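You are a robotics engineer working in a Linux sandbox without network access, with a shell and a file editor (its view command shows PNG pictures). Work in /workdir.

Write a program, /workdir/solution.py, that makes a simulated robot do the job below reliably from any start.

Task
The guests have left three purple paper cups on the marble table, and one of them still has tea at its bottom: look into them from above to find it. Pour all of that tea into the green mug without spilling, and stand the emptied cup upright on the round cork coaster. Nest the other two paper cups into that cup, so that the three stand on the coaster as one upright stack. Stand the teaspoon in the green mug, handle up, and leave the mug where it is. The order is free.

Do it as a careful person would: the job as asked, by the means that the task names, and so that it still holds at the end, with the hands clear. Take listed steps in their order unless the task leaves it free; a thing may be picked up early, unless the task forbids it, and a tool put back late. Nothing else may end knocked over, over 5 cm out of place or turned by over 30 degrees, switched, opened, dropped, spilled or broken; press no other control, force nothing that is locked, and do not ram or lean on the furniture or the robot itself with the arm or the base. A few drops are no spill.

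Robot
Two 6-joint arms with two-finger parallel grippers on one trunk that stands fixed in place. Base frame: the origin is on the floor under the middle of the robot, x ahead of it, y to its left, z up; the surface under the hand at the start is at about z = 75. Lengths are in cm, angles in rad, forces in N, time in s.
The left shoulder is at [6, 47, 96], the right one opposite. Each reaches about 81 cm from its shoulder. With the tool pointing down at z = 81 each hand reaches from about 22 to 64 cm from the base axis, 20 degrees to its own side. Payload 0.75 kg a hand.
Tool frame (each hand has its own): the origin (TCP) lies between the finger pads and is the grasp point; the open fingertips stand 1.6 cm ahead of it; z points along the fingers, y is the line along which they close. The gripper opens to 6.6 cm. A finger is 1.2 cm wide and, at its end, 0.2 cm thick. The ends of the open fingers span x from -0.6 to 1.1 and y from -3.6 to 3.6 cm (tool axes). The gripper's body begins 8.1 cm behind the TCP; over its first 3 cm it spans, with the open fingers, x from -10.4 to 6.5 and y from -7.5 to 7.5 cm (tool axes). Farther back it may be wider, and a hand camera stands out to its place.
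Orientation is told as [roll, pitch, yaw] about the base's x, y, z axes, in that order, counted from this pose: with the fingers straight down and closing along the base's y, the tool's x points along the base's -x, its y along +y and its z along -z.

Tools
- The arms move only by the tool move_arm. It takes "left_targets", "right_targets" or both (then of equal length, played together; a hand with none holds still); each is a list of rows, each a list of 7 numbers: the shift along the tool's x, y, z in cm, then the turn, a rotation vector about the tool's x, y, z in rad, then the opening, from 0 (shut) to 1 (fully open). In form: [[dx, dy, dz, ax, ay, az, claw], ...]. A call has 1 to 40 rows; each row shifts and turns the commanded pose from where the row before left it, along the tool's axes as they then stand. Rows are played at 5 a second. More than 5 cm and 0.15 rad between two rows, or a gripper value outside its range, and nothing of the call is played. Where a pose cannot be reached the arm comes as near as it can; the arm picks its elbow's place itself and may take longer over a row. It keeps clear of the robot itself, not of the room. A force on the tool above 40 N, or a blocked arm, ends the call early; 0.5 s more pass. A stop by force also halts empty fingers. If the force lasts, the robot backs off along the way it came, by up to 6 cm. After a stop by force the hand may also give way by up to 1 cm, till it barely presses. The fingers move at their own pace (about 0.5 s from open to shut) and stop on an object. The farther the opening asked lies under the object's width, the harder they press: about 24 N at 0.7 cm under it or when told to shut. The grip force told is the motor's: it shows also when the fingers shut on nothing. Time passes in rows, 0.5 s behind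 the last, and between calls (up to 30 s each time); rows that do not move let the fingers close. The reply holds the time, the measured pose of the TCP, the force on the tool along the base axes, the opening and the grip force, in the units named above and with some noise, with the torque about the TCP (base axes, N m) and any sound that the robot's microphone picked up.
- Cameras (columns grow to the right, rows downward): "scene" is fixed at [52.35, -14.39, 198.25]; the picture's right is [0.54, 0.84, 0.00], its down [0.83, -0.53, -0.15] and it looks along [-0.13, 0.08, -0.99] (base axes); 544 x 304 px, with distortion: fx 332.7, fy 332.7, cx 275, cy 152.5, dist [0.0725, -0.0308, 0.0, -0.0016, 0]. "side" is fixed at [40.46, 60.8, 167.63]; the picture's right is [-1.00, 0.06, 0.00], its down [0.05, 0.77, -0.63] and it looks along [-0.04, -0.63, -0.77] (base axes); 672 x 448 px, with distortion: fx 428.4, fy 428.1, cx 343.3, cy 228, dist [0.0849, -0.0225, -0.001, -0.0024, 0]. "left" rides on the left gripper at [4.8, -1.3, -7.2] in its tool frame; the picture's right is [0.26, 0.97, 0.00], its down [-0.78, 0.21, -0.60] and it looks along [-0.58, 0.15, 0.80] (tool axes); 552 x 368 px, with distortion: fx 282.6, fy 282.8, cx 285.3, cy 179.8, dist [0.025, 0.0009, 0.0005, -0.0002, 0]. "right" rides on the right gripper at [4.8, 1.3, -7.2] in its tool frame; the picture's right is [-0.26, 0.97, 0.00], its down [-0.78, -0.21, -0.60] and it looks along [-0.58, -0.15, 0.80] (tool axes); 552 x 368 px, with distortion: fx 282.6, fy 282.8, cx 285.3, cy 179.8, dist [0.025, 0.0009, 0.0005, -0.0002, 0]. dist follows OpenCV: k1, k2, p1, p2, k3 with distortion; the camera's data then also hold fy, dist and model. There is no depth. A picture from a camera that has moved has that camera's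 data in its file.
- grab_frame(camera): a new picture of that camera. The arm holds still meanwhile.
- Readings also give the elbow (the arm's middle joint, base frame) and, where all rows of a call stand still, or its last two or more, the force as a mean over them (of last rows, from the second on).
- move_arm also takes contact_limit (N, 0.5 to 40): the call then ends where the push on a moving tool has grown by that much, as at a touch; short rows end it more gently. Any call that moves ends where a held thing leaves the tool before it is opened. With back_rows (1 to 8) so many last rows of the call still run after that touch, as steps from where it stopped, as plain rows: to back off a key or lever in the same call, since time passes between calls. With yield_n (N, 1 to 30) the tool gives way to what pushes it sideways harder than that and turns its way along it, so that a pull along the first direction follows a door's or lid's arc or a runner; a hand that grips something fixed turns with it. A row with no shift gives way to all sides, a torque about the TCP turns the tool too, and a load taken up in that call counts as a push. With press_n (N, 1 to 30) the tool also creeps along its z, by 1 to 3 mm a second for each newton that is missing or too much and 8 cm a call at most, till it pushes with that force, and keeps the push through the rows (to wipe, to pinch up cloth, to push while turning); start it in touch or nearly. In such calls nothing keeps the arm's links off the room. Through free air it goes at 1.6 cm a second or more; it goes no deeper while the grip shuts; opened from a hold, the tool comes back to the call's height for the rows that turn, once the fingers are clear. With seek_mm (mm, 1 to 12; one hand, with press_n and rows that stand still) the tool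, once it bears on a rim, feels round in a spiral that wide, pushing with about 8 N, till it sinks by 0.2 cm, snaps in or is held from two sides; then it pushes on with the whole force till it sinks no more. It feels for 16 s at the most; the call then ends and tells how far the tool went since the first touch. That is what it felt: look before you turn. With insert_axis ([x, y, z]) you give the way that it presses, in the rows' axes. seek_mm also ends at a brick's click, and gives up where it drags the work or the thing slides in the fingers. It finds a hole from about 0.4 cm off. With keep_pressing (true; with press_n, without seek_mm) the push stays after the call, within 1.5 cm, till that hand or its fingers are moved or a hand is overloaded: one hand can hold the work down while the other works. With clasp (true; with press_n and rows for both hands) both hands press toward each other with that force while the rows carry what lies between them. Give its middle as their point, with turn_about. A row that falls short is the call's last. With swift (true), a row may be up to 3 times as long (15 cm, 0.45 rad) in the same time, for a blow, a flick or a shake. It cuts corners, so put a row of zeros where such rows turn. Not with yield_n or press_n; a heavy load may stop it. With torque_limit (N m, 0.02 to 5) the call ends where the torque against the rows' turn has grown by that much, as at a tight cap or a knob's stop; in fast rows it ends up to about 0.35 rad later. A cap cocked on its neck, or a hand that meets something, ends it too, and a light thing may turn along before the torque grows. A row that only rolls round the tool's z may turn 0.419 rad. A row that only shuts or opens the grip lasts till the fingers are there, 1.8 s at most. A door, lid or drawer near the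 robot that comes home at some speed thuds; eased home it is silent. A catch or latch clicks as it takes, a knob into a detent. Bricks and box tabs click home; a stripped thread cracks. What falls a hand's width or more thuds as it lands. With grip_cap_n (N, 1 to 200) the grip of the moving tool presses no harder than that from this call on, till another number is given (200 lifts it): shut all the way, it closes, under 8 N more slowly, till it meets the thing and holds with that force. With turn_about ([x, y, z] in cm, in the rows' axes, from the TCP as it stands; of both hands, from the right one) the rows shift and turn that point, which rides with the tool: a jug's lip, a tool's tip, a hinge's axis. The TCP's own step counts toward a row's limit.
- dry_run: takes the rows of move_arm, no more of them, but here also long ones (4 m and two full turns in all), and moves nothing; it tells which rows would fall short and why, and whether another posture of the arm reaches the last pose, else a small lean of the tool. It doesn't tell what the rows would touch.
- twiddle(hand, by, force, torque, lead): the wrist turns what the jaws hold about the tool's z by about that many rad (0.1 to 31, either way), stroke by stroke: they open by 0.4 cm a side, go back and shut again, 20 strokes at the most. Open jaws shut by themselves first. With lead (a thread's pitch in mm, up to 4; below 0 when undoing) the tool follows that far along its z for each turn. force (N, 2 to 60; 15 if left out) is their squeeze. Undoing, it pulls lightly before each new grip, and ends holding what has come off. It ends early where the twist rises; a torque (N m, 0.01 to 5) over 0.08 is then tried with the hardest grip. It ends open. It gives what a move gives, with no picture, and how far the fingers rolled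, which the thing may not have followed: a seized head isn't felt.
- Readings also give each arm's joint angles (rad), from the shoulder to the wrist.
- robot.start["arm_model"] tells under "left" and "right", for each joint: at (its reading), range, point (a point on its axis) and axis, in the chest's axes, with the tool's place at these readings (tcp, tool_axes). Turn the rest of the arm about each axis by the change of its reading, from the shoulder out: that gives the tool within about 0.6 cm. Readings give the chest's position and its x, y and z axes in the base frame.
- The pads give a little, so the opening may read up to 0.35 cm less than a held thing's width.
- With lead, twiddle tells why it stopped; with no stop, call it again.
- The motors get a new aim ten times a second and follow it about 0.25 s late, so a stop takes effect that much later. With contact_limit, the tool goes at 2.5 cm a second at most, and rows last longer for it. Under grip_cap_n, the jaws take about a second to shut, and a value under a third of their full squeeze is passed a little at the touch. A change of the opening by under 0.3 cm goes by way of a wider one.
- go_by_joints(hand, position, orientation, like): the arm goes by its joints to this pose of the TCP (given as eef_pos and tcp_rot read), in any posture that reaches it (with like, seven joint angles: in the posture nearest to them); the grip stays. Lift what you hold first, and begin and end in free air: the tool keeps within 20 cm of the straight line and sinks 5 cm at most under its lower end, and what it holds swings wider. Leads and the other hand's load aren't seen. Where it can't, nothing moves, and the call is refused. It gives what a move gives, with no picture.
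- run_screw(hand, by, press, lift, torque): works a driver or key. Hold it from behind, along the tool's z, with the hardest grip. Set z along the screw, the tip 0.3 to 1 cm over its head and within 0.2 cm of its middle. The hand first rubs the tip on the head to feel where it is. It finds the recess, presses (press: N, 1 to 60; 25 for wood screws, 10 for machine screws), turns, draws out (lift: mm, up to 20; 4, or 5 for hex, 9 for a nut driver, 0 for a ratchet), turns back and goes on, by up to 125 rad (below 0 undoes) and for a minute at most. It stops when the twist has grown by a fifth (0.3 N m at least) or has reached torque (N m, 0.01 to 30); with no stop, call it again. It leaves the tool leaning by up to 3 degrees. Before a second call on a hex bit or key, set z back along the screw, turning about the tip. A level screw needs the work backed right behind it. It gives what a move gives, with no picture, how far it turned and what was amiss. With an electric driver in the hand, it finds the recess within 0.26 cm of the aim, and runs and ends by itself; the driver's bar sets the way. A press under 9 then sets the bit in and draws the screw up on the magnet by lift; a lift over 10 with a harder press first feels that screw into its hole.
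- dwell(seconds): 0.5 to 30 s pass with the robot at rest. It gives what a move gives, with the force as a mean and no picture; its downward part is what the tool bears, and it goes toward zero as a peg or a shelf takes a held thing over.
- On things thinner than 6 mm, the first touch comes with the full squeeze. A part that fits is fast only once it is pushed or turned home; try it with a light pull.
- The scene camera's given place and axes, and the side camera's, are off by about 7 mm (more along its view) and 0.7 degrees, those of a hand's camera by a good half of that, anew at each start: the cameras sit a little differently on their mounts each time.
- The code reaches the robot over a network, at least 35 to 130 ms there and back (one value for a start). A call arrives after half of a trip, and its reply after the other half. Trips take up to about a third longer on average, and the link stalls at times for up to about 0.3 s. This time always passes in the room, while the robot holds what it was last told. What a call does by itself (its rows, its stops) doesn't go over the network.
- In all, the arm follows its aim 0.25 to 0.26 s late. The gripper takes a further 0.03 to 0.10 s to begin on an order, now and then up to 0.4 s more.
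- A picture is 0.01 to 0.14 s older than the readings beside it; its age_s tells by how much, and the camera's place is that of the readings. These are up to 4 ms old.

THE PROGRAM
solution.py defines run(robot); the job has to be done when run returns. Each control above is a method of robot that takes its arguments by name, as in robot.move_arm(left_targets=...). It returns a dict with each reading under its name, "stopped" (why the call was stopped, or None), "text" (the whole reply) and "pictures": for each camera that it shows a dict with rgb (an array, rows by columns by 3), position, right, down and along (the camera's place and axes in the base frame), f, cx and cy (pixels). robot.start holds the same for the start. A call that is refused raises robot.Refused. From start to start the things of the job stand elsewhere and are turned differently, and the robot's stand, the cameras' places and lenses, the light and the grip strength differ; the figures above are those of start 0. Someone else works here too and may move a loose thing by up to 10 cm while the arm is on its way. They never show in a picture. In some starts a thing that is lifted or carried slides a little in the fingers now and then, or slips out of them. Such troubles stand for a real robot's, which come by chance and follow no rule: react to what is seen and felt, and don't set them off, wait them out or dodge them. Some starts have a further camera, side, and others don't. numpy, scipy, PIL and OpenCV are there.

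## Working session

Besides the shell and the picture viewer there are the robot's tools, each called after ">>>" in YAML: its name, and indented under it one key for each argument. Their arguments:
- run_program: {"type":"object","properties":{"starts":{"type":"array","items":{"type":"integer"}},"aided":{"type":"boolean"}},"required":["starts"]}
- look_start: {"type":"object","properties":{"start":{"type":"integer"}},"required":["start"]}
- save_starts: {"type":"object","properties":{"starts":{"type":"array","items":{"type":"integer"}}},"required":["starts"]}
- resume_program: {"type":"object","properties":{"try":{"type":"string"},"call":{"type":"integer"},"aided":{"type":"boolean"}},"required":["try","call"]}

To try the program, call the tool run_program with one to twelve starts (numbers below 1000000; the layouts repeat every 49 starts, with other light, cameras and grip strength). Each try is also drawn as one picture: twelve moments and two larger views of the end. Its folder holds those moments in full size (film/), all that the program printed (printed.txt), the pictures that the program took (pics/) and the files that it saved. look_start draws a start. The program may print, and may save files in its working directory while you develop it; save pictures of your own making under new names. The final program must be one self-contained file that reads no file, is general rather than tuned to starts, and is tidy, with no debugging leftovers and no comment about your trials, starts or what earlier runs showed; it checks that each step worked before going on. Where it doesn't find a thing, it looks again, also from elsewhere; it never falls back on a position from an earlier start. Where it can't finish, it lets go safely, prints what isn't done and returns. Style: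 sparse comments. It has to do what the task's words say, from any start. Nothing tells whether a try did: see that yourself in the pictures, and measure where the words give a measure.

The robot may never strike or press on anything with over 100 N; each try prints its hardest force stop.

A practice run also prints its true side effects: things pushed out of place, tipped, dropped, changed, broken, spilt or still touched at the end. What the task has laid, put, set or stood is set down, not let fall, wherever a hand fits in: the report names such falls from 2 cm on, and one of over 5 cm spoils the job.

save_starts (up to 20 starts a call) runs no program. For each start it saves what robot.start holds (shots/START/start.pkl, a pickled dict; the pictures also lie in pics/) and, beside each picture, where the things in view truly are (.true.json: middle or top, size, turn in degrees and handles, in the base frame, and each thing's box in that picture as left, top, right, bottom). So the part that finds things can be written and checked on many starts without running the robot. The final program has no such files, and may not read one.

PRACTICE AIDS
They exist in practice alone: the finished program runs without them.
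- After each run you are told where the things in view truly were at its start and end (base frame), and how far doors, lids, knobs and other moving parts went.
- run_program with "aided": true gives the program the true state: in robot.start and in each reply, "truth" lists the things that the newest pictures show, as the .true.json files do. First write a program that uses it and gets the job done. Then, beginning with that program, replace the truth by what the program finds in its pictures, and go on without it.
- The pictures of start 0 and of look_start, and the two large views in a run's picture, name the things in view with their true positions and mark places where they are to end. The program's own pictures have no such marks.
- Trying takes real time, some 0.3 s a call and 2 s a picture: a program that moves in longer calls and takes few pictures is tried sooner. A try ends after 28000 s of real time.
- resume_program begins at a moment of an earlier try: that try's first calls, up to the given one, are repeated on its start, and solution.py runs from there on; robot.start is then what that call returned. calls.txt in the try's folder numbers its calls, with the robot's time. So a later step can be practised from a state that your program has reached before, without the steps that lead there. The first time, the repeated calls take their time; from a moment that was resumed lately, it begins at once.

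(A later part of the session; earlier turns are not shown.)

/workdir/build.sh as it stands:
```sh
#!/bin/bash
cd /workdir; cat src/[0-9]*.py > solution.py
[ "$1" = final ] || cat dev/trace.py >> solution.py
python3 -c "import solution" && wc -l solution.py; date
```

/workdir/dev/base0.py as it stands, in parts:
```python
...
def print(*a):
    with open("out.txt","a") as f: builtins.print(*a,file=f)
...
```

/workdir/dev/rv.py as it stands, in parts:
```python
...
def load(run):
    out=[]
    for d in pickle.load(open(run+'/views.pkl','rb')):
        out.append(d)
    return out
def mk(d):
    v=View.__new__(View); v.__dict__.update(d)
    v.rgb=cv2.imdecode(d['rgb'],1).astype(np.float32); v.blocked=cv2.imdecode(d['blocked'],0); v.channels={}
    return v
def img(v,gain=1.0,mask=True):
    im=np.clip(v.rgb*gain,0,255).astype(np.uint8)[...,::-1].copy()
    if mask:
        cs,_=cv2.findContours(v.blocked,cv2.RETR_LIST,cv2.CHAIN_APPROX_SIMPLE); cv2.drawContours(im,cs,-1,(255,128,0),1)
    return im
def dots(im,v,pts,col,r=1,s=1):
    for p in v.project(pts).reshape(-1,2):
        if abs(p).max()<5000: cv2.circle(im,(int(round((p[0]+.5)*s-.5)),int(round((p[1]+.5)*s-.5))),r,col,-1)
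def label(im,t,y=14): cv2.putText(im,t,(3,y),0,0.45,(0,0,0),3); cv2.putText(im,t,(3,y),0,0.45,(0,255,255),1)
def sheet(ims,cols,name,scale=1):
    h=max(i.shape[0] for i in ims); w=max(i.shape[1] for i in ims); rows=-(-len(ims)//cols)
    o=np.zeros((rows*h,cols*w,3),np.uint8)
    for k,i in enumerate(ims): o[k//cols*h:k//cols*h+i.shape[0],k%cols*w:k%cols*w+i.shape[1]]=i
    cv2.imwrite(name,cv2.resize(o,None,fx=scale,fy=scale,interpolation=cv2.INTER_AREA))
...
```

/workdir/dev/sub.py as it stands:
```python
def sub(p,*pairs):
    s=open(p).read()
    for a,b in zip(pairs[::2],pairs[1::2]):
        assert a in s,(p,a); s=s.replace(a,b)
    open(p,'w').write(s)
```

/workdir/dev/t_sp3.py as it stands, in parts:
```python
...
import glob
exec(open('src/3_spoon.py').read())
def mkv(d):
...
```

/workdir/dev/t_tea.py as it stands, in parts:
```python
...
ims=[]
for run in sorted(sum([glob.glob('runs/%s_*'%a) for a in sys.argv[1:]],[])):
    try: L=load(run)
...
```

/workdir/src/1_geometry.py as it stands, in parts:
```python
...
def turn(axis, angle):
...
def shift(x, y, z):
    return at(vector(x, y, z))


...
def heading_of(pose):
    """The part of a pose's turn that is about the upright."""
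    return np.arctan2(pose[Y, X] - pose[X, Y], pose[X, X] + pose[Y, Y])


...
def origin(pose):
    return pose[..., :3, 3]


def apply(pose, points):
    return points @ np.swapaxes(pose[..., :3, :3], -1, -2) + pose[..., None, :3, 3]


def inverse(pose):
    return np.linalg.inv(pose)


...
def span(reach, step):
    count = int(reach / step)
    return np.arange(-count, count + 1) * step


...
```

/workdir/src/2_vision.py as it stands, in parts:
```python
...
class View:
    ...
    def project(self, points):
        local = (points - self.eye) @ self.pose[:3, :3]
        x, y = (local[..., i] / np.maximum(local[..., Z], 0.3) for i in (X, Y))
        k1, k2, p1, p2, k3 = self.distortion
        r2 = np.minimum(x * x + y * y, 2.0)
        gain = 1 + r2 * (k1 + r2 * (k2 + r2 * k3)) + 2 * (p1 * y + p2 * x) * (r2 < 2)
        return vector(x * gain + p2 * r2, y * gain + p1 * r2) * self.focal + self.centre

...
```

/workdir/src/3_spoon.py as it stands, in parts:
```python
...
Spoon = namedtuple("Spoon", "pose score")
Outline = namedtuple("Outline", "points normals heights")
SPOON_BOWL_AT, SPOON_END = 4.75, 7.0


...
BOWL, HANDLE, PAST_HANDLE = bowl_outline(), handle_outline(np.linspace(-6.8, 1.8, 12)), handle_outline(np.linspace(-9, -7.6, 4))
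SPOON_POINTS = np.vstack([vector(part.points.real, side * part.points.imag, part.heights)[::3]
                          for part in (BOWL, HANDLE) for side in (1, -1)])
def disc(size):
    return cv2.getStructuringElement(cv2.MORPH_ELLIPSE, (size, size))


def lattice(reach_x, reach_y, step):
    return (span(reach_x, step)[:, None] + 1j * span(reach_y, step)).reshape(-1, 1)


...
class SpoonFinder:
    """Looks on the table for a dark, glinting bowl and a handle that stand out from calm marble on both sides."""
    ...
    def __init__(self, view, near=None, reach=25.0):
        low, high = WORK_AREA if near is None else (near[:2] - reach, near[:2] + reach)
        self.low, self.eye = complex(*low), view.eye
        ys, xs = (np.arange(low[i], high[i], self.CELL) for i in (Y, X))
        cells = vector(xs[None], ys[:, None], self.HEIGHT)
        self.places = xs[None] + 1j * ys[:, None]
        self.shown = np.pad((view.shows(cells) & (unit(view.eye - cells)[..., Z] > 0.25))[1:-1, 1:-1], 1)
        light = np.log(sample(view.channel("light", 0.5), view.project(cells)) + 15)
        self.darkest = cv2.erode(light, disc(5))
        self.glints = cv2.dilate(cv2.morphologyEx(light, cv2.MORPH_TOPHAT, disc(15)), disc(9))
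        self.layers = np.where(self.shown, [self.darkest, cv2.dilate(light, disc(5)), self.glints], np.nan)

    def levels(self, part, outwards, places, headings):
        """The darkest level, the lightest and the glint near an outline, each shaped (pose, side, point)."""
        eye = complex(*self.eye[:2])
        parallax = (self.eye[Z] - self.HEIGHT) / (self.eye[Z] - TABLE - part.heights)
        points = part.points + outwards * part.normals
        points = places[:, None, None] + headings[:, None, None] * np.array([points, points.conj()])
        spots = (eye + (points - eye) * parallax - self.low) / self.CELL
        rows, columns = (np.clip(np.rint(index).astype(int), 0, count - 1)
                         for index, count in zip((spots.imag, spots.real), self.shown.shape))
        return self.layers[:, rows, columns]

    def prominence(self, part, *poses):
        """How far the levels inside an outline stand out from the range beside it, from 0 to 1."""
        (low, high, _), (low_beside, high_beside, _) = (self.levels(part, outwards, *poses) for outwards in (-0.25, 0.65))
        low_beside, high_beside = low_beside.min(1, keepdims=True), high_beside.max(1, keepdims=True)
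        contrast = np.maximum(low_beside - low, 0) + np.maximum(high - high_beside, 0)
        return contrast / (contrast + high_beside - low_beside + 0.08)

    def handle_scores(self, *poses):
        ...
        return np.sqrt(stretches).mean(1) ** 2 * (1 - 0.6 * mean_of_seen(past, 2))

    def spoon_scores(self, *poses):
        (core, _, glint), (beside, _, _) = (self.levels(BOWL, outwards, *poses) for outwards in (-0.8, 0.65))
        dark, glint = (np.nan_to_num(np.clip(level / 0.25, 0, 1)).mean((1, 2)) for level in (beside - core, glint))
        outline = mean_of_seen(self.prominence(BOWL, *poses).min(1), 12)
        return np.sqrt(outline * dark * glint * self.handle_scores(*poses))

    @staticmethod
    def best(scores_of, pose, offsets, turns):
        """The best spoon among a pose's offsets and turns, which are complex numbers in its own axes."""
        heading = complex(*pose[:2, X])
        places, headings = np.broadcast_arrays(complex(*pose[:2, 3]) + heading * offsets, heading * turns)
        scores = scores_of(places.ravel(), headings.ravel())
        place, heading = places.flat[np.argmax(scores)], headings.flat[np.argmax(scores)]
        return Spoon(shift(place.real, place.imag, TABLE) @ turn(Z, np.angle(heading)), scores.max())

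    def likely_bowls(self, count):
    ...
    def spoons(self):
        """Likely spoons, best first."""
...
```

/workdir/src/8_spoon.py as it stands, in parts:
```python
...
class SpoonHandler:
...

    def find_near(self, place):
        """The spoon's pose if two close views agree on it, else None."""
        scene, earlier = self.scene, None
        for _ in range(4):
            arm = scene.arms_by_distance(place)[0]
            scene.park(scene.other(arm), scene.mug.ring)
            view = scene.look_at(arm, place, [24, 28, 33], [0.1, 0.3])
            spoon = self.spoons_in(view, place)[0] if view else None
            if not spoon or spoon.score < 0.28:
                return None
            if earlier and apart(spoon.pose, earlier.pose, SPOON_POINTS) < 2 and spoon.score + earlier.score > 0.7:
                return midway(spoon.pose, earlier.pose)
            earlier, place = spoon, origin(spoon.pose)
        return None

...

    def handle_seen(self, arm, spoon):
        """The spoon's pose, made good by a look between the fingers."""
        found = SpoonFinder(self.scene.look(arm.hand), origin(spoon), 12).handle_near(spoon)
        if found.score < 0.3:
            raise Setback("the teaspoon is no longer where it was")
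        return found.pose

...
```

View /workdir/v/a1.png

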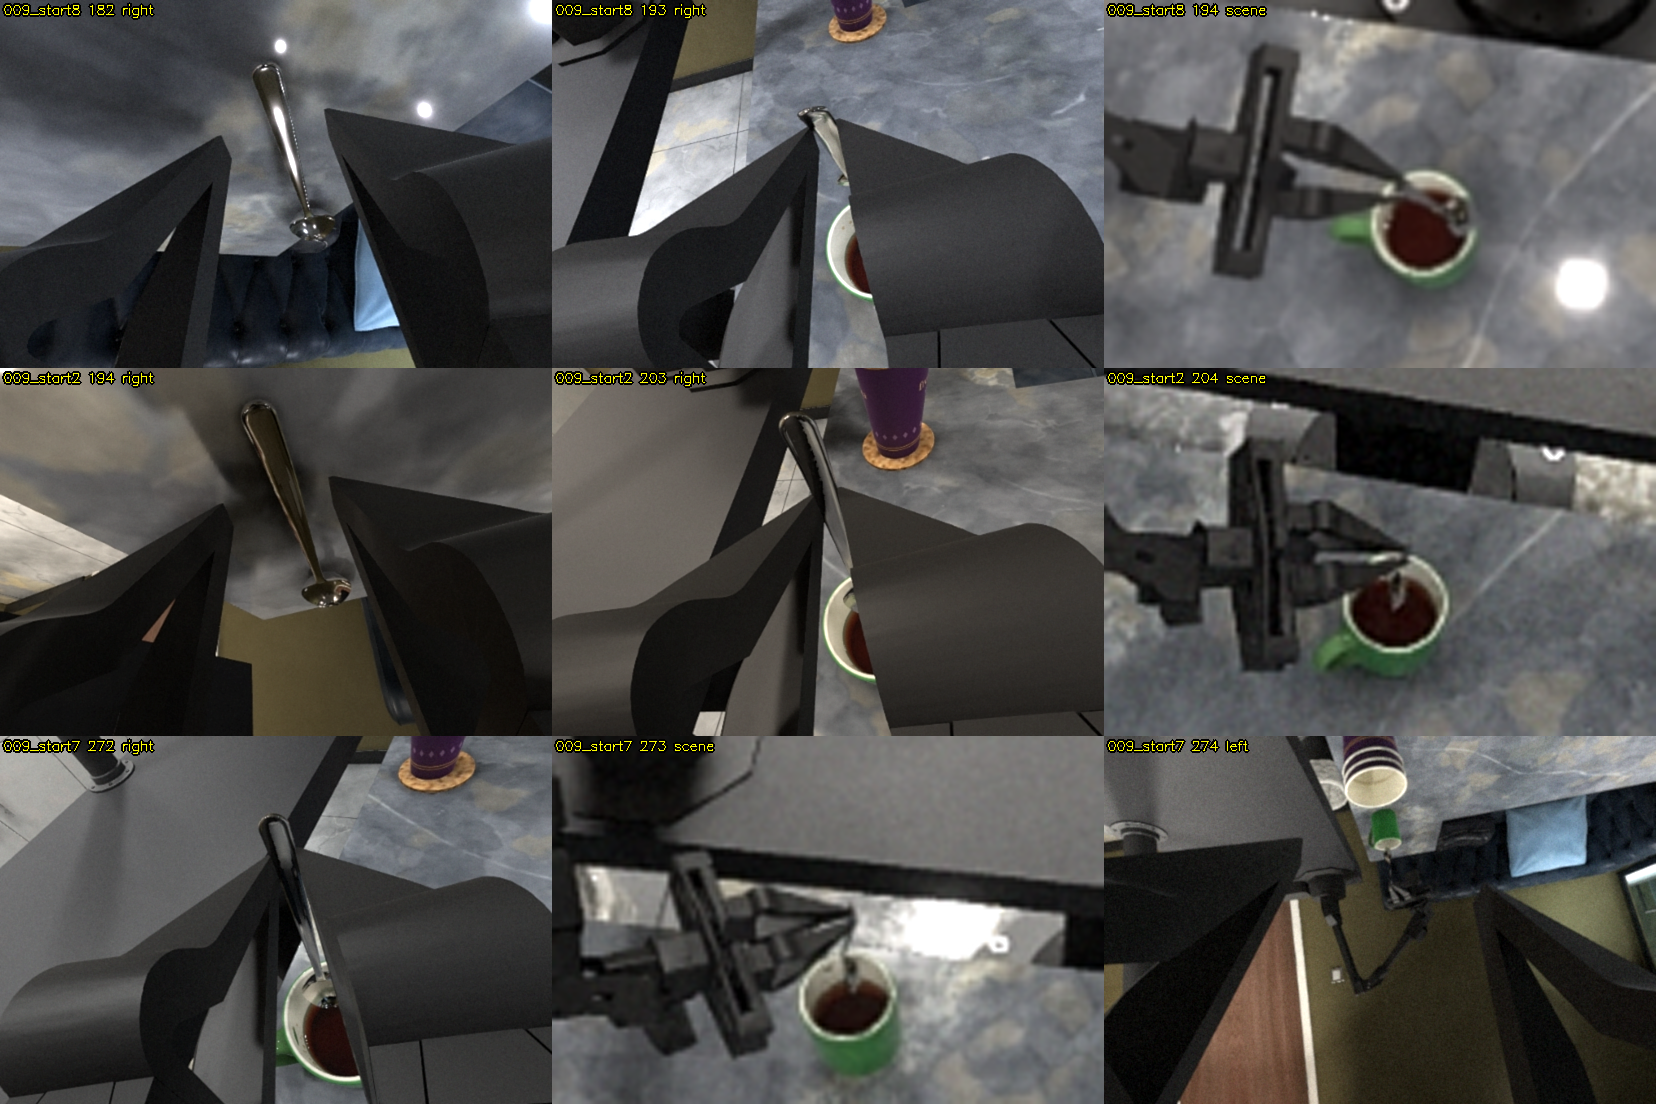

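```bash
cd /workdir && python3 - <<'E'
import pickle,numpy as np
for run,a,b in (('009_start2',165,173),('009_start2',194,200),('009_start7',210,216),('009_start7',236,242),('009_start7',262,269),('009_start8',182,190)):
    L=pickle.load(open(f'runs/{run}/log.pkl','rb')); print(run)
    for i in range(a,b+1):
        n,kw,r=L[i]
        if n=='move_arm': print(' ',i,r['right_eef_pos'],r['right_tcp_rot'],r['right_ft_force'],r['right_opening'],r['right_gripper_force'],r['time'])
E
```

```text
009_start2
  166 [30.39, -41.42, 77.61] [-0.049, -0.418, -1.7] [-1.0, -1.7, 4.3] 3.59 0.1 323.2
  167 [30.3, -41.34, 77.34] [-0.05, -0.421, -1.695] [-1.0, -2.5, 5.6] 3.59 0.1 324.5
  168 [30.3, -41.36, 77.27] [-0.052, -0.421, -1.693] [-2.4, -0.4, 6.0] 3.59 0.1 325.7
  169 [30.28, -41.36, 77.07] [-0.052, -0.422, -1.695] [-1.2, -0.4, 8.4] 3.59 0.0 327.0
  170 [30.3, -41.37, 77.06] [-0.049, -0.422, -1.698] [-3.4, -1.1, 16.0] 3.55 0.0 328.2
  171 [30.32, -41.38, 77.05] [-0.047, -0.424, -1.698] [-6.7, -0.6, 27.2] 3.55 0.0 329.5
  172 [30.29, -41.34, 77.06] [-0.047, -0.424, -1.695] [-5.0, -2.2, 0.9] 2.41 0.9 330.6
  173 [30.3, -41.35, 77.07] [-0.047, -0.426, -1.695] [-3.3, -0.6, 0.9] 2.96 0.1 332.7
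009_start2
  195 [30.29, -41.75, 77.39] [-0.054, -0.42, -1.705] [-5.6, -3.2, 6.4] 3.55 0.1 376.7
  196 [30.33, -41.67, 77.22] [-0.051, -0.419, -1.707] [-3.0, -2.7, 6.0] 3.55 0.2 378.1
  197 [30.3, -41.67, 77.05] [-0.052, -0.421, -1.709] [-7.9, -6.2, 6.7] 3.55 0.1 379.4
  198 [30.34, -41.68, 77.04] [-0.049, -0.423, -1.712] [-5.8, -1.4, 16.9] 3.51 0.1 380.6
  199 [30.42, -41.66, 77.02] [-0.045, -0.424, -1.707] [-5.0, -0.8, 17.7] 0.74 21.7 383.3
  200 [30.24, -41.66, 79.78] [-0.059, -0.427, -1.7] [-2.6, -1.4, -9.9] 0.7 21.9 385.6
009_start7
  211 [31.91, -50.97, 77.2] [-0.023, -0.094, -0.769] [3.7, -0.7, 7.6] 3.6 0.0 378.4
  212 [31.92, -50.88, 77.01] [-0.023, -0.096, -0.773] [4.5, -1.0, 7.7] 3.6 0.1 379.6
  213 [31.88, -50.88, 76.75] [-0.024, -0.094, -0.768] [3.5, 0.8, 7.5] 3.6 0.1 380.7
  214 [31.88, -50.89, 76.72] [-0.023, -0.096, -0.769] [3.0, -1.3, 15.5] 3.56 0.0 382.0
  215 [31.88, -50.9, 76.71] [-0.023, -0.097, -0.772] [3.5, -0.1, 21.6] 3.56 0.1 383.2
  216 [31.74, -50.96, 76.71] [-0.023, -0.092, -0.772] [-3.5, 1.3, 1.7] 2.52 3.9 384.3
009_start7
  237 [32.6, -51.79, 77.24] [-0.028, -0.094, -0.714] [4.6, 0.6, 6.7] 3.56 0.1 422.2
  238 [32.54, -51.82, 77.12] [-0.028, -0.093, -0.716] [4.6, 0.7, 8.6] 3.56 0.1 423.3
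  239 [32.49, -51.86, 76.81] [-0.028, -0.091, -0.716] [2.0, -0.9, 7.7] 3.56 0.1 424.5
  240 [32.53, -51.88, 76.73] [-0.026, -0.094, -0.714] [3.0, -0.5, 14.5] 3.56 0.0 425.6
  241 [32.55, -51.87, 76.72] [-0.026, -0.096, -0.714] [0.5, -0.3, 20.6] 3.53 0.0 426.8
  242 [32.46, -51.93, 76.73] [-0.023, -0.092, -0.719] [-7.4, 0.7, 3.6] 1.3 3.8 428.3
009_start7
  263 [31.86, -51.27, 77.36] [-0.028, -0.091, -0.757] [3.2, 1.1, 7.5] 3.64 0.1 463.9
  264 [31.84, -51.24, 77.14] [-0.028, -0.089, -0.756] [2.3, 0.0, 8.0] 3.64 0.1 465.1
  265 [31.81, -51.23, 76.79] [-0.028, -0.089, -0.756] [2.2, 0.4, 7.3] 3.64 0.1 466.2
  266 [31.82, -51.23, 76.72] [-0.026, -0.093, -0.758] [1.8, -1.2, 15.3] 3.6 0.0 467.4
  267 [31.85, -51.24, 76.69] [-0.024, -0.096, -0.754] [0.5, 1.2, 24.8] 3.56 0.0 468.6
  268 [31.94, -51.18, 76.7] [-0.025, -0.107, -0.754] [0.9, 3.3, 25.0] 0.79 32.7 475.7
  269 [31.67, -51.13, 79.5] [-0.033, -0.099, -0.75] [-2.8, -0.1, -11.7] 0.79 32.4 477.9
009_start8
  183 [51.96, -37.83, 77.77] [0.025, -0.433, -0.876] [4.6, 2.6, 4.5] 3.6 0.1 308.6
  184 [51.95, -37.86, 77.62] [0.025, -0.435, -0.876] [2.7, 2.3, 5.2] 3.6 0.0 309.8
  185 [51.94, -37.87, 77.41] [0.025, -0.435, -0.876] [3.6, 2.3, 4.8] 3.6 0.0 310.9
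  186 [51.9, -37.89, 77.24] [0.023, -0.434, -0.875] [4.3, 2.1, 4.6] 3.6 0.0 312.1
  187 [51.89, -37.9, 77.06] [0.023, -0.434, -0.875] [-2.4, -0.1, 8.0] 3.6 0.0 313.2
  188 [51.9, -37.9, 77.05] [0.023, -0.437, -0.875] [-4.2, -0.9, 10.7] 3.6 0.0 314.4
  189 [51.9, -37.92, 77.04] [0.022, -0.434, -0.872] [-2.9, 0.2, 11.9] 0.87 6.4 321.5
  190 [51.68, -38.11, 79.37] [0.01, -0.431, -0.866] [14.1, 5.3, -10.0] 0.87 6.5 323.7
```

```bash
cd /workdir && for s in 2 3 4 7 8 10; do echo $s $(grep 'in hand' runs/009_start$s/out.txt | awk '{print $(NF-1)"/"$NF}' | head -12); done; python3 - <<'E'
import pickle,numpy as np
for s in (2,3,4,7,8,10):
    L=pickle.load(open(f'runs/009_start{s}/log.pkl','rb'))
    print(s,[(r['right_opening'],r['right_gripper_force']) for n,kw,r in L[150:] if n=='move_arm' and r['right_opening']<1.3][:14:2])
L=pickle.load(open(f'runs/009_start4/log.pkl','rb'))
for i in range(179,186):
    n,kw,r=L[i]
    if n=='move_arm': print(i,r['right_eef_pos'],r['right_opening'],r['right_gripper_force'],r['time'],[(t['centre'],t['tilt']) for t in r['truth'] if t['name']=='teaspoon'],[x for x in r['text'].split('\n') if 'sound' in x])
E
grep -B3 -A12 'MOVED used paper cup .58.3' runs/009_start4/out.txt | cut -c1-200
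```

```text
2 0.07/33.0 0.07/32.8 0.07/33.3 0.07/33.1 0.07/33.2 0.07/32.9 0.07/33.4 0.04/33.3 0.04/32.8 0.04/33.1 0.04/32.9 0.04/33.0
3 0.08/24.7 0.08/24.9 0.08/25.3 0.08/25.4 0.08/24.7 0.08/24.8 0.05/24.4 0.03/25.1 0.03/25.1 0.05/24.7 0.03/25.1 0.08/24.8
4 0.16/32.9 0.13/33.0 0.13/32.8 0.13/33.0 0.13/33.1 0.13/32.3 0.1/32.9 0.1/32.5 0.1/32.7 0.1/33.2 0.1/32.9 0.1/32.8
7 0.11/33.2 0.11/33.0 0.11/33.7 0.11/32.9 0.11/32.9 0.11/32.9 0.07/33.2 0.04/33.3 0.04/33.1 0.04/32.7 0.04/33.1 0.11/33.3
8 0.09/33.4 0.09/33.2 0.09/33.0 0.09/33.3 0.09/33.0 0.09/32.7 0.06/32.7 0.03/33.1 0.03/33.0 0.03/32.8 0.03/32.9 0.06/33.0
10 0.17/23.9 0.17/23.5 0.17/24.5 0.17/23.4 0.17/23.9 0.17/24.0 0.13/23.8 0.13/23.6 0.13/23.6 0.13/23.5 0.13/23.7 0.13/23.6
2 [(0.74, 21.7), (0.74, 21.7), (0.74, 22.1), (0.74, 22.5), (0.74, 22.1), (0.74, 22.6)]
3 [(0.76, 25.3), (0.76, 25.3), (0.76, 25.4), (0.76, 24.4), (0.76, 24.8)]
4 [(0.74, 22.2), (0.0, 25.6), (0.83, 22.1), (0.83, 22.3), (0.83, 22.5), (0.83, 21.9), (0.83, 21.9)]
7 [(0.79, 32.7), (0.79, 32.7), (0.79, 32.7), (0.79, 32.7), (0.79, 32.9), (0.76, 33.4)]
8 [(0.87, 6.4), (0.87, 6.0), (0.87, 6.0), (0.87, 6.7)]
10 [(0.76, 16.0), (0.76, 16.4), (0.76, 16.4), (0.76, 16.6)]
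179 [41.98, -36.32, 76.85] 3.55 0.1 330.3 [([40.3, -32.6, 75.7], 0)] []
180 [42.24, -36.18, 76.83] 0.74 22.2 332.9 [([40.3, -32.6, 75.7], 12)] []
181 [41.96, -36.37, 79.04] 0.7 22.1 335.1 [([40.0, -32.8, 78.0], 13)] []
183 [44.72, -27.41, 85.84] 0.0 25.6 337.9 [([40.9, -31.0, 75.7], 5)] []
184 [44.72, -27.45, 85.77] 3.58 0.1 341.1 [([40.9, -31.0, 75.7], 5)] []
185 [44.73, -27.45, 85.79] 3.58 0.0 343.1 [([40.9, -31.0, 75.7], 5)] []
124   234   > nest_one
124   234    > pick cup 
124   234     plan ('left', 'lean -0.00')
125   238     ** MOVED used paper cup [58.3 25.  82.7] -> [(array([63.8, 28.3, 82.7]), 0)] tcp ['[32 46 116]', '[29 -45 116]']
125   238     settle left [-0.17 -0.02 -0.26] -> [-0.17 -0.02 -0.26] 0 q [0.3 0.6 1.1 0.1 1.4 -2.3] F [-18 7 -2]
126   238     sight left cup True [64.0 28.6 75.0] err [0.06 0.34] sur 64.7 seen 0.40 sup 1.00 
126   238     plan ('left', 'lean -0.00')
127   240     settle left [-0.09 -0.22 -0.31] -> [-0.09 -0.22 -0.31] 0 q [0.3 0.8 0.8 0.0 1.5 -1.8] F [-26 8 -6]
128   240     sight left cup True [64.1 28.9 75.0] err [0.01 0.47] sur 3.5 seen 0.81 sup 0.96 
133   247     settle left [0.01 -0.28 -0.22] -> [0.04 0.03 0.18] 4 q [0.3 0.8 0.9 0.0 1.3 -1.8] F [1 0 -6]
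134   247     sight left cup True [64.2 28.9 75.0] err [0.06 0.53] sur 1.5 seen 0.56 sup 0.89 
136   252     settle left [-0.09 0.15 -0.23] -> [-0.09 0.15 -0.23] 0 q [0.3 0.7 0.9 0.0 1.4 -1.8] F [-1 0 -8]
137   252     in hand: pinch [-4.30 -0.25 14.96] turned [0.9 1.0 0.1] tilt 1.6 true 2 err [0.28 0.56 -0.03] open 0.1 33.1
137   252    > bring 
140   257     in hand: pinch [-4.32 -0.25 15.04] turned [2.2 0.2 -1.0] tilt 3.4 true 3 err [0.16 0.04 -0.13] open 0.06 32.6
141   257     sight left cup True [32.4 33.4 76.8] err [0.02 0.35] sur 1.1 seen 0.44 sup 0.86 ([76.9, 92.4], 0)
```

```bash
cd /workdir && cat > dev/t_along.py <<'E'
import sys; sys.path.insert(0,'dev')
from rv import *
for run in sorted(glob.glob('runs/%s_*'%sys.argv[1])):
    for d in load(run):
        if 'handle_seen' not in d['why']: continue
        v=mk(d); t=[t for t in d['truth'] if t['name']=='teaspoon'][0]
        m=[t for t in d['truth'] if t['name']=='mug'][0]; a=np.radians(m['yaw'])
        off=[f for k,f,b in d['things'] if k=='mug'][0][:2]-(np.array(m['centre'][:2])-1.87*np.array([np.cos(a),np.sin(a)]))
        T=shift(*(t['centre'][:2]+off),75)@turn(Z,np.radians(t['yaw']))
        F=SpoonFinder(v,origin(T),12); out=[]
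        for dx in (-1.2,0,1.2):
            r=F.best(F.handle_scores,T@shift(dx,0,0),lattice(1.5,1.0,0.1),np.exp(1j*span(0.08,0.02))); e=inverse(T)@r.pose
            out.append('%5.1f %5.1f %3.0f %.2f |'%(e[0,3],e[1,3],np.degrees(heading_of(e)),r.score))
        r=F.best(F.spoon_scores,T,lattice(1.5,1.0,0.1),np.exp(1j*span(0.08,0.02))); e=inverse(T)@r.pose
        print(run[-7:],d['n'],*out,'%5.1f %5.1f %3.0f %.2f |'%(e[0,3],e[1,3],np.degrees(heading_of(e)),r.score))
E
python3 dev/t_along.py 009
```

```text
start10 213  -1.7   0.2   1 0.67 |  -1.1   0.4   2 0.66 |  -0.3   0.4   1 0.65 |   0.0   0.2  -1 0.59 |
start10 216  -0.1   0.4   2 0.65 |  -0.1   0.4   2 0.65 |  -0.1   0.4   2 0.65 |   0.1   0.1  -3 0.47 |
_start2 162  -1.7  -0.3  -2 0.51 |  -1.1  -0.1  -1 0.50 |  -0.1  -0.2  -2 0.47 |  -0.2  -0.2  -0 0.42 |
_start2 165  -2.1  -0.3  -1 0.59 |  -1.4  -0.2   1 0.57 |  -0.3  -0.2   1 0.50 |  -0.1  -0.2  -1 0.23 |
_start2 192  -1.8  -0.3  -2 0.55 |  -1.0  -0.3  -1 0.53 |  -0.2  -0.3  -1 0.51 |  -0.2  -0.2   1 0.45 |
_start2 194  -1.7  -0.3  -0 0.63 |  -1.4  -0.2   1 0.57 |   0.1  -0.1   3 0.54 |   0.6  -0.4   1 0.18 |
_start3 173  -0.7   0.2  -1 0.67 |  -0.7   0.2  -1 0.67 |   0.3   0.3  -1 0.66 |   0.3   0.3  -1 0.28 |
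_start3 175  -0.1   0.5   0 0.65 |  -0.1   0.5   0 0.65 |  -0.1   0.5   0 0.65 |   0.5   0.3  -1 0.43 |
_start4 172  -1.0  -0.1  -1 0.68 |  -1.0  -0.1  -1 0.68 |  -0.3  -0.2  -1 0.64 |  -0.4  -0.1  -1 0.58 |
_start4 174  -1.6  -0.1  -2 0.67 |  -1.5  -0.1   0 0.66 |  -0.1  -0.1  -1 0.62 |   0.0  -0.1   0 0.56 |
_start4 210  -1.6  -0.1   0 0.66 |  -1.3  -0.2  -2 0.64 |  -0.1  -0.2  -1 0.63 |  -0.3  -0.3  -1 0.42 |
_start4 213  -1.2   0.0   0 0.65 |  -1.2   0.0   0 0.65 |  -0.1  -0.1   0 0.62 |  -0.1  -0.2  -1 0.48 |
_start7 208  -2.4  -0.1  -5 0.72 |  -0.6  -0.1  -1 0.69 |  -0.3  -0.1  -0 0.67 |  -1.5   0.1  -2 0.33 |
_start7 210  -0.6  -0.1  -1 0.74 |  -0.6  -0.1  -1 0.74 |  -0.1   0.0  -0 0.68 |  -1.5   0.0  -1 0.32 |
_start7 234  -1.4  -0.1  -3 0.76 |  -1.4  -0.1  -3 0.76 |   0.2   0.0  -0 0.69 |  -1.5   0.0  -0 0.35 |
_start7 236  -1.5  -0.1  -1 0.78 |  -1.5  -0.1  -1 0.78 |  -0.1   0.0  -0 0.74 |  -1.5   0.0  -1 0.34 |
_start7 260   0.0  -0.0   0 0.70 |   0.0  -0.0   0 0.70 |   0.0  -0.0   0 0.70 |  -1.5   0.2  -3 0.29 |
_start7 262  -0.8  -0.0  -1 0.71 |  -0.8  -0.0  -1 0.71 |   0.1   0.1   1 0.67 |  -1.5  -0.0  -1 0.28 |
_start8 179  -0.1   0.1   3 0.66 |  -0.1   0.1   3 0.66 |  -0.1   0.1   3 0.66 |   0.1  -0.2  -0 0.16 |
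_start8 182   0.3  -0.0  -0 0.64 |   0.3   0.0  -0 0.64 |   0.3   0.0  -0 0.64 |   0.0  -0.1   2 0.22 |
```

```bash
cd /workdir && cat > dev/t_close.py <<'E'
import sys; sys.path.insert(0,'dev')
from rv import *
ims=[]
for run,ns in (('009_start7',(201,203,254,230)),('009_start8',(170,172))):
    for d in load('runs/'+run):
        if d['n'] not in ns: continue
        v=mk(d); t=[t for t in d['truth'] if t['name']=='teaspoon'][0]
        T=shift(*(t['centre'][:2]),75)@turn(Z,np.radians(t['yaw']))
        r=SpoonFinder(v,origin(T)).spoons()[0]; im=cv2.resize(img(v,1.3,False),None,fx=2.5,fy=2.5,interpolation=cv2.INTER_CUBIC)
        dots(im,v,apply(r.pose,SPOON_POINTS),(0,255,0),2,2.5); dots(im,v,apply(T,np.array([[-7,0,.25],[7,0,1.05]])),(0,0,255),3,2.5)
        p=(v.project(origin(T))*2.5).astype(int); im=np.pad(im,((250,250),(250,250),(0,0)))[p[1]:p[1]+500,p[0]:p[0]+500].copy(); label(im,'%d'%d['n']); ims.append(im)
sheet(ims,3,'v/a2.png')
E
python3 dev/t_close.py
```

```text
(no output)
```

View /workdir/v/a2.png

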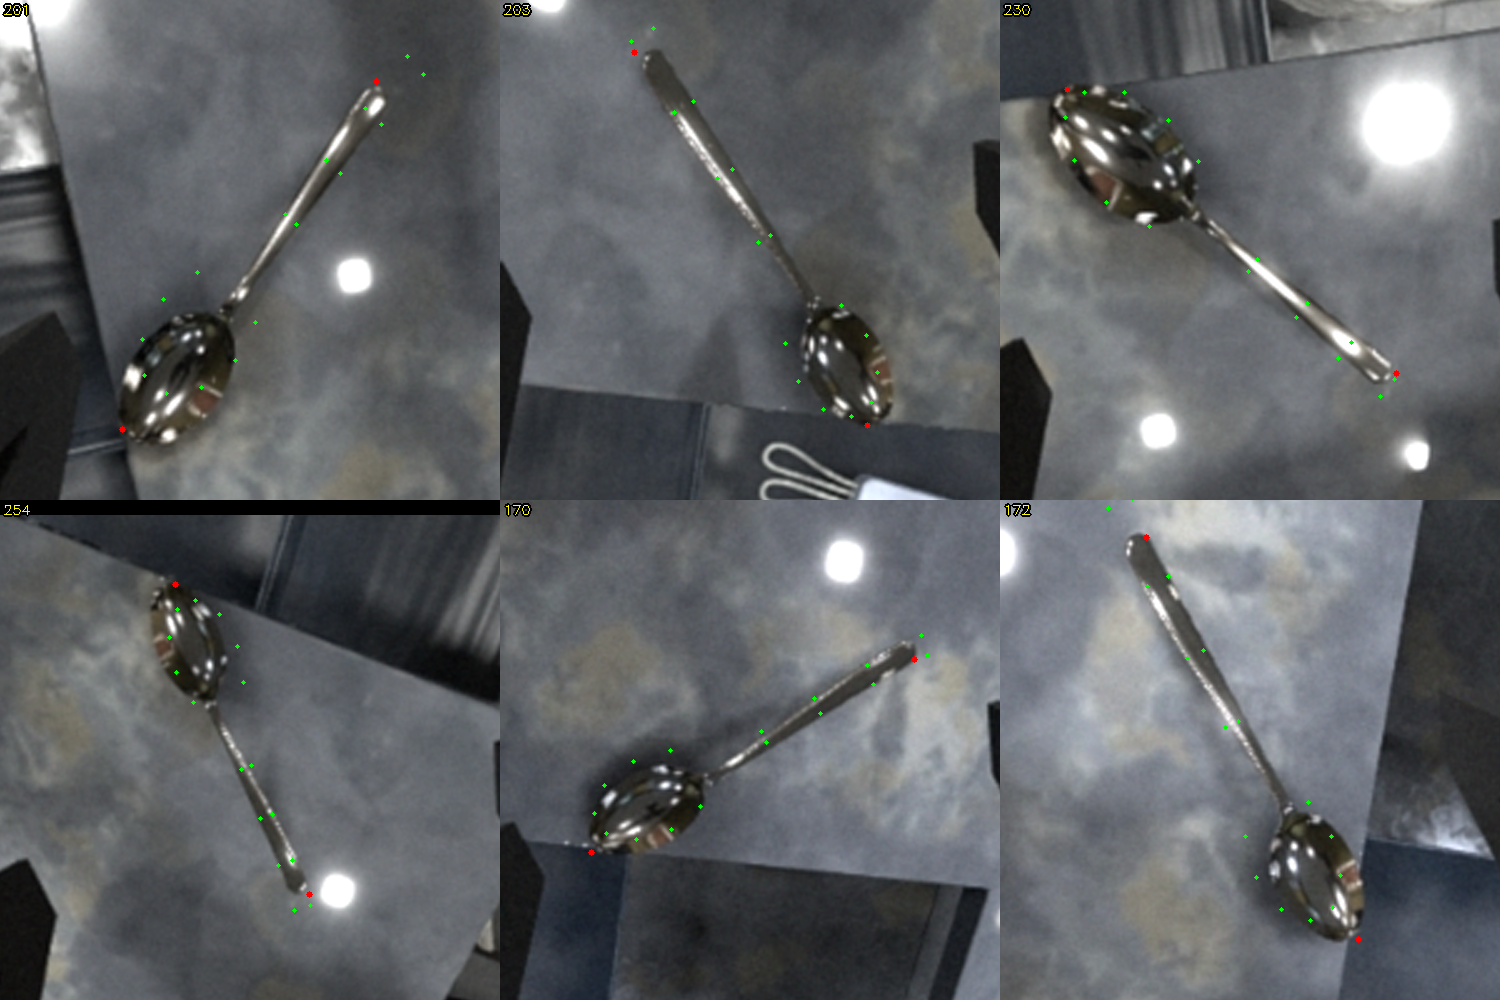

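```bash
cd /workdir && python3 - <<'E'
import sys; sys.path.insert(0,'dev')
from sub import sub
sub('src/3_spoon.py',
"[self.darkest, cv2.dilate(light, disc(5)), self.glints], np.nan)","[self.darkest, cv2.dilate(light, disc(5)), self.glints, light], np.nan)",
'''"""The darkest level, the lightest and the glint near an outline, each shaped (pose, side, point)."""''','''"""The levels along an outline, each shaped (pose, side, point)."""''',
"return self.layers[:, rows, columns]","return Levels(*self.layers[:, rows, columns])",
'''Outline = namedtuple("Outline", "points normals heights")
''','''Outline = namedtuple("Outline", "points normals heights")
Levels = namedtuple("Levels", "darkest lightest glint light")
''',
'''        (low, high, _), (low_beside, high_beside, _) = (self.levels(part, outwards, *poses) for outwards in (-0.25, 0.65))
        low_beside, high_beside = low_beside.min(1, keepdims=True), high_beside.max(1, keepdims=True)
        contrast = np.maximum(low_beside - low, 0) + np.maximum(high - high_beside, 0)
        return contrast / (contrast + high_beside - low_beside + 0.08)
''','''        inside, beside = (self.levels(part, outwards, *poses) for outwards in (-0.25, 0.65))
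        low, high = beside.darkest.min(1, keepdims=True), beside.lightest.max(1, keepdims=True)
        contrast = np.maximum(low - inside.darkest, 0) + np.maximum(inside.lightest - high, 0)
        return contrast / (contrast + high - low + 0.08)
''',
'''        (core, _, glint), (beside, _, _) = (self.levels(BOWL, outwards, *poses) for outwards in (-0.8, 0.65))
        dark, glint = (np.nan_to_num(np.clip(level / 0.25, 0, 1)).mean((1, 2)) for level in (beside - core, glint))
''','''        core, beside = (self.levels(BOWL, outwards, *poses) for outwards in (-0.8, 0.65))
        dark, glint = (np.nan_to_num(np.clip(level / 0.25, 0, 1)).mean((1, 2))
                       for level in (beside.darkest - core.darkest, core.glint))
''',
'''    @staticmethod
    def best(''','''    def edge_scores(self, *poses):
        steps = [self.levels(part, -0.13, *poses).light - self.levels(part, 0.13, *poses).light
                 for part in (BOWL, HANDLE, HANDLE_END)]
        calm = [self.levels(part, 0.39, *poses).light - self.levels(part, 0.13, *poses).light
                 for part in (BOWL, HANDLE, HANDLE_END)]
        return np.nansum(np.minimum(np.abs(np.concatenate(steps, -1)), CLIP) - WCALM * np.minimum(np.abs(np.concatenate(calm, -1)), CLIP), (1, 2))

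    @staticmethod
    def best(''',
"SPOON_POINTS = ","CLIP, WCALM = 0.25, 1\nHANDLE_END = Outline(-6.9 + 1j * np.linspace(0, 0.2, 3), -1, np.full(3, 0.25))\nSPOON_POINTS = ")
E
./build.sh; cat > dev/t_along.py <<'E'
import sys; sys.path.insert(0,'dev')
from rv import *
R={}
for run in sorted(glob.glob('runs/%s_*'%sys.argv[1])):
    for d in load(run):
        kind='hand' if 'handle_seen' in d['why'] else 'close' if 'find_near' in d['why'] else None
        t=[t for t in d['truth'] if t['name']=='teaspoon']
        if not kind or not t or t[0]['tilt']>10: continue
        v=mk(d); t=t[0]
        m=[t for t in d['truth'] if t['name']=='mug'][0]; a=np.radians(m['yaw'])
        off=[f for k,f,b in d['things'] if k=='mug'][0][:2]-(np.array(m['centre'][:2])-1.87*np.array([np.cos(a),np.sin(a)]))
        T=shift(*(t['centre'][:2]+off),75)@turn(Z,np.radians(t['yaw']))
        F=SpoonFinder(v,origin(T),12); out=[]
        for S.CLIP,S.WCALM in ((0.15,0),(0.15,1),(0.25,0),(0.25,1),(0.4,1)):
            r=F.best(F.edge_scores,T@shift(0.03,0.04,0),lattice(2,1.0,0.1),np.exp(1j*span(0.08,0.02))); e=inverse(T)@r.pose
            out.append('%4.1f %4.1f %2.0f|'%(e[0,3],e[1,3],np.degrees(heading_of(e))))
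        print(run[-2:],d['n'],kind[0],*out)
E
python3 dev/t_along.py 009
```

```text
1816 solution.py
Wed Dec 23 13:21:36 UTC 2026
10 204 c  0.0  0.0 -0|  0.0  0.0 -0|  0.0  0.0 -0|  0.1  0.0 -0|  0.1  0.0 -0|
10 206 c  0.0  0.1 -0|  0.0  0.1 -0|  0.0  0.1 -0|  0.0  0.1 -0|  0.0  0.1 -0|
10 213 h  0.2  0.1 -0|  0.1  0.1 -0|  0.0  0.1 -0|  0.0  0.1 -0|  0.0  0.1 -0|
10 216 h  0.1  0.2 -1|  0.1  0.2 -1|  0.1  0.2 -1|  0.2  0.1 -0|  0.0  0.1 -0|
t2 155 c -0.2  0.2  2| -0.6  0.1 -0| -0.2  0.2  2| -0.4  0.1 -0| -0.4  0.1 -0|
t2 157 c -0.4  0.0 -0| -0.4  0.0  1| -0.4  0.0 -0| -0.4  0.0  1| -0.4  0.0  1|
t2 162 h -0.2 -0.1  1|  0.0 -0.1  1|  0.0 -0.1  1|  0.0 -0.1  1|  0.0 -0.1  1|
t2 165 h -0.1 -0.2 -0| -0.1 -0.1 -0| -0.2 -0.2 -0| -0.1 -0.1 -0| -0.2 -0.1  1|
t2 186 c -0.5  0.1 -0| -0.3  0.1 -0| -0.4  0.0 -0| -0.3  0.1 -0| -0.3  0.1 -0|
t2 188 c -0.4  0.1 -0| -0.4  0.1 -0| -0.2  0.0  1| -0.4  0.1 -0| -0.2  0.1  1|
t2 192 h  0.0 -0.1  1| -0.1 -0.4  3|  0.0 -0.1  1|  0.0 -0.1 -0|  0.0 -0.1 -0|
t2 194 h  0.1 -0.1  1|  0.0 -0.1  1|  0.0 -0.1  1|  0.0 -0.1  1|  0.0 -0.1  1|
t3 167 c  0.2  0.2  0|  0.2  0.2  0|  0.2  0.2  1|  0.2  0.2  1|  0.2  0.2  1|
t3 169 c  0.0  0.5  0|  0.0  0.5  0|  0.0  0.5  0|  0.0  0.4  1|  0.0  0.4  1|
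t3 173 h  0.2  0.4 -1|  0.5  0.0  3|  0.2  0.4 -1|  0.5  0.0  3|  0.5  0.0  3|
t3 175 h  0.3  0.2  0|  0.6  0.1  1|  0.3  0.2  1|  0.4  0.4 -1|  0.4  0.4 -1|
t4 166 c -0.1 -0.3  0| -0.1 -0.3  1| -0.2 -0.3  1| -0.1 -0.3  1| -0.1 -0.3  1|
t4 168 c -0.1 -0.2  1| -0.1 -0.2  1| -0.1 -0.2  1| -0.1 -0.2  1| -0.1 -0.2  1|
t4 172 h  0.0 -0.6  3|  0.0 -0.6  3| -0.5 -0.1 -1| -0.1 -0.1 -1| -0.2 -0.2  0|
t4 174 h -0.4 -0.1  0| -0.3 -0.1 -1| -0.4 -0.1  0| -0.4 -0.1  0| -0.4 -0.1  0|
t4 201 c -0.2 -0.2  1| -0.3 -0.2  1| -0.2 -0.3  0| -0.2 -0.3  1| -0.2 -0.3  1|
t4 203 c -0.4 -0.2  0| -0.4 -0.3  1| -0.2 -0.3  1| -0.3 -0.3  1| -0.3 -0.3  1|
t4 210 h -0.1 -0.3  1| -0.3  0.0 -2| -0.1 -0.3  1| -0.2 -0.3  1| -0.2 -0.3  1|
t4 213 h -0.2 -0.3  2|  0.0 -0.1 -1| -0.2 -0.3  2|  0.1 -0.3  1|  0.1 -0.3  0|
t7 201 c  0.3  0.2  2| -0.2  0.1 -0|  0.3  0.3  1| -0.2  0.1 -0|  0.0  0.2 -0|
t7 203 c  0.0  0.2 -0|  0.0  0.2 -0|  0.0  0.2 -0|  0.0  0.2 -0|  0.0  0.2 -0|
t7 208 h  0.2  0.2 -1|  0.2  0.2 -1|  0.2  0.2 -1|  0.2  0.2 -1|  0.2  0.2 -1|
t7 210 h  0.5  0.0 -0|  0.6  0.2 -1|  0.5  0.0 -0|  0.1  0.1  1|  0.1  0.1 -0|
t7 228 c  0.3  0.2 -1|  0.3  0.1 -0|  0.2  0.1 -1|  0.2  0.1 -1|  0.1  0.1  1|
t7 230 c  0.1  0.2  2| -0.1  0.1  1|  0.2  0.3  2| -0.1  0.1  1|  0.0  0.0  1|
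t7 234 h  0.2  0.2 -0|  0.3  0.2 -0|  0.2  0.2 -0|  0.3  0.2 -0|  0.3  0.2 -0|
t7 236 h  0.2  0.2 -0|  0.2  0.2 -0|  0.3  0.2 -0|  0.2  0.2 -0|  0.2  0.2 -0|
t7 254 c  0.3  0.2 -1| -0.1  0.3 -1|  0.2  0.2 -1|  0.0  0.2  0|  0.0  0.2  0|
t7 256 c  0.1  0.2  1| -0.1  0.2  0| -0.1  0.2  0| -0.1  0.2  0| -0.1  0.2  0|
t7 260 h  0.5  0.2  0|  0.5  0.2  0|  0.5  0.2  0|  0.5  0.2  0|  0.3  0.2  0|
t7 262 h  0.1  0.1  0|  0.0  0.3 -1|  0.4  0.1  1|  0.0  0.3 -1|  0.0  0.3 -1|
t8 170 c -0.1 -0.1 -1| -0.1  0.0 -1| -0.1 -0.1 -1| -0.1  0.0 -1| -0.2 -0.1 -0|
t8 172 c -0.2 -0.1  1| -0.2  0.0  1| -0.2 -0.1  1| -0.2 -0.1  1| -0.2 -0.1  1|
t8 179 h -0.3 -0.1 -0| -0.8  0.0 -2| -0.3 -0.1 -0| -0.5 -0.1  1| -0.1 -0.1  1|
t8 182 h -0.3 -0.1 -0| -0.3 -0.1 -0| -0.3 -0.1 -0| -0.3 -0.1 -0| -0.3 -0.1 -0|
```

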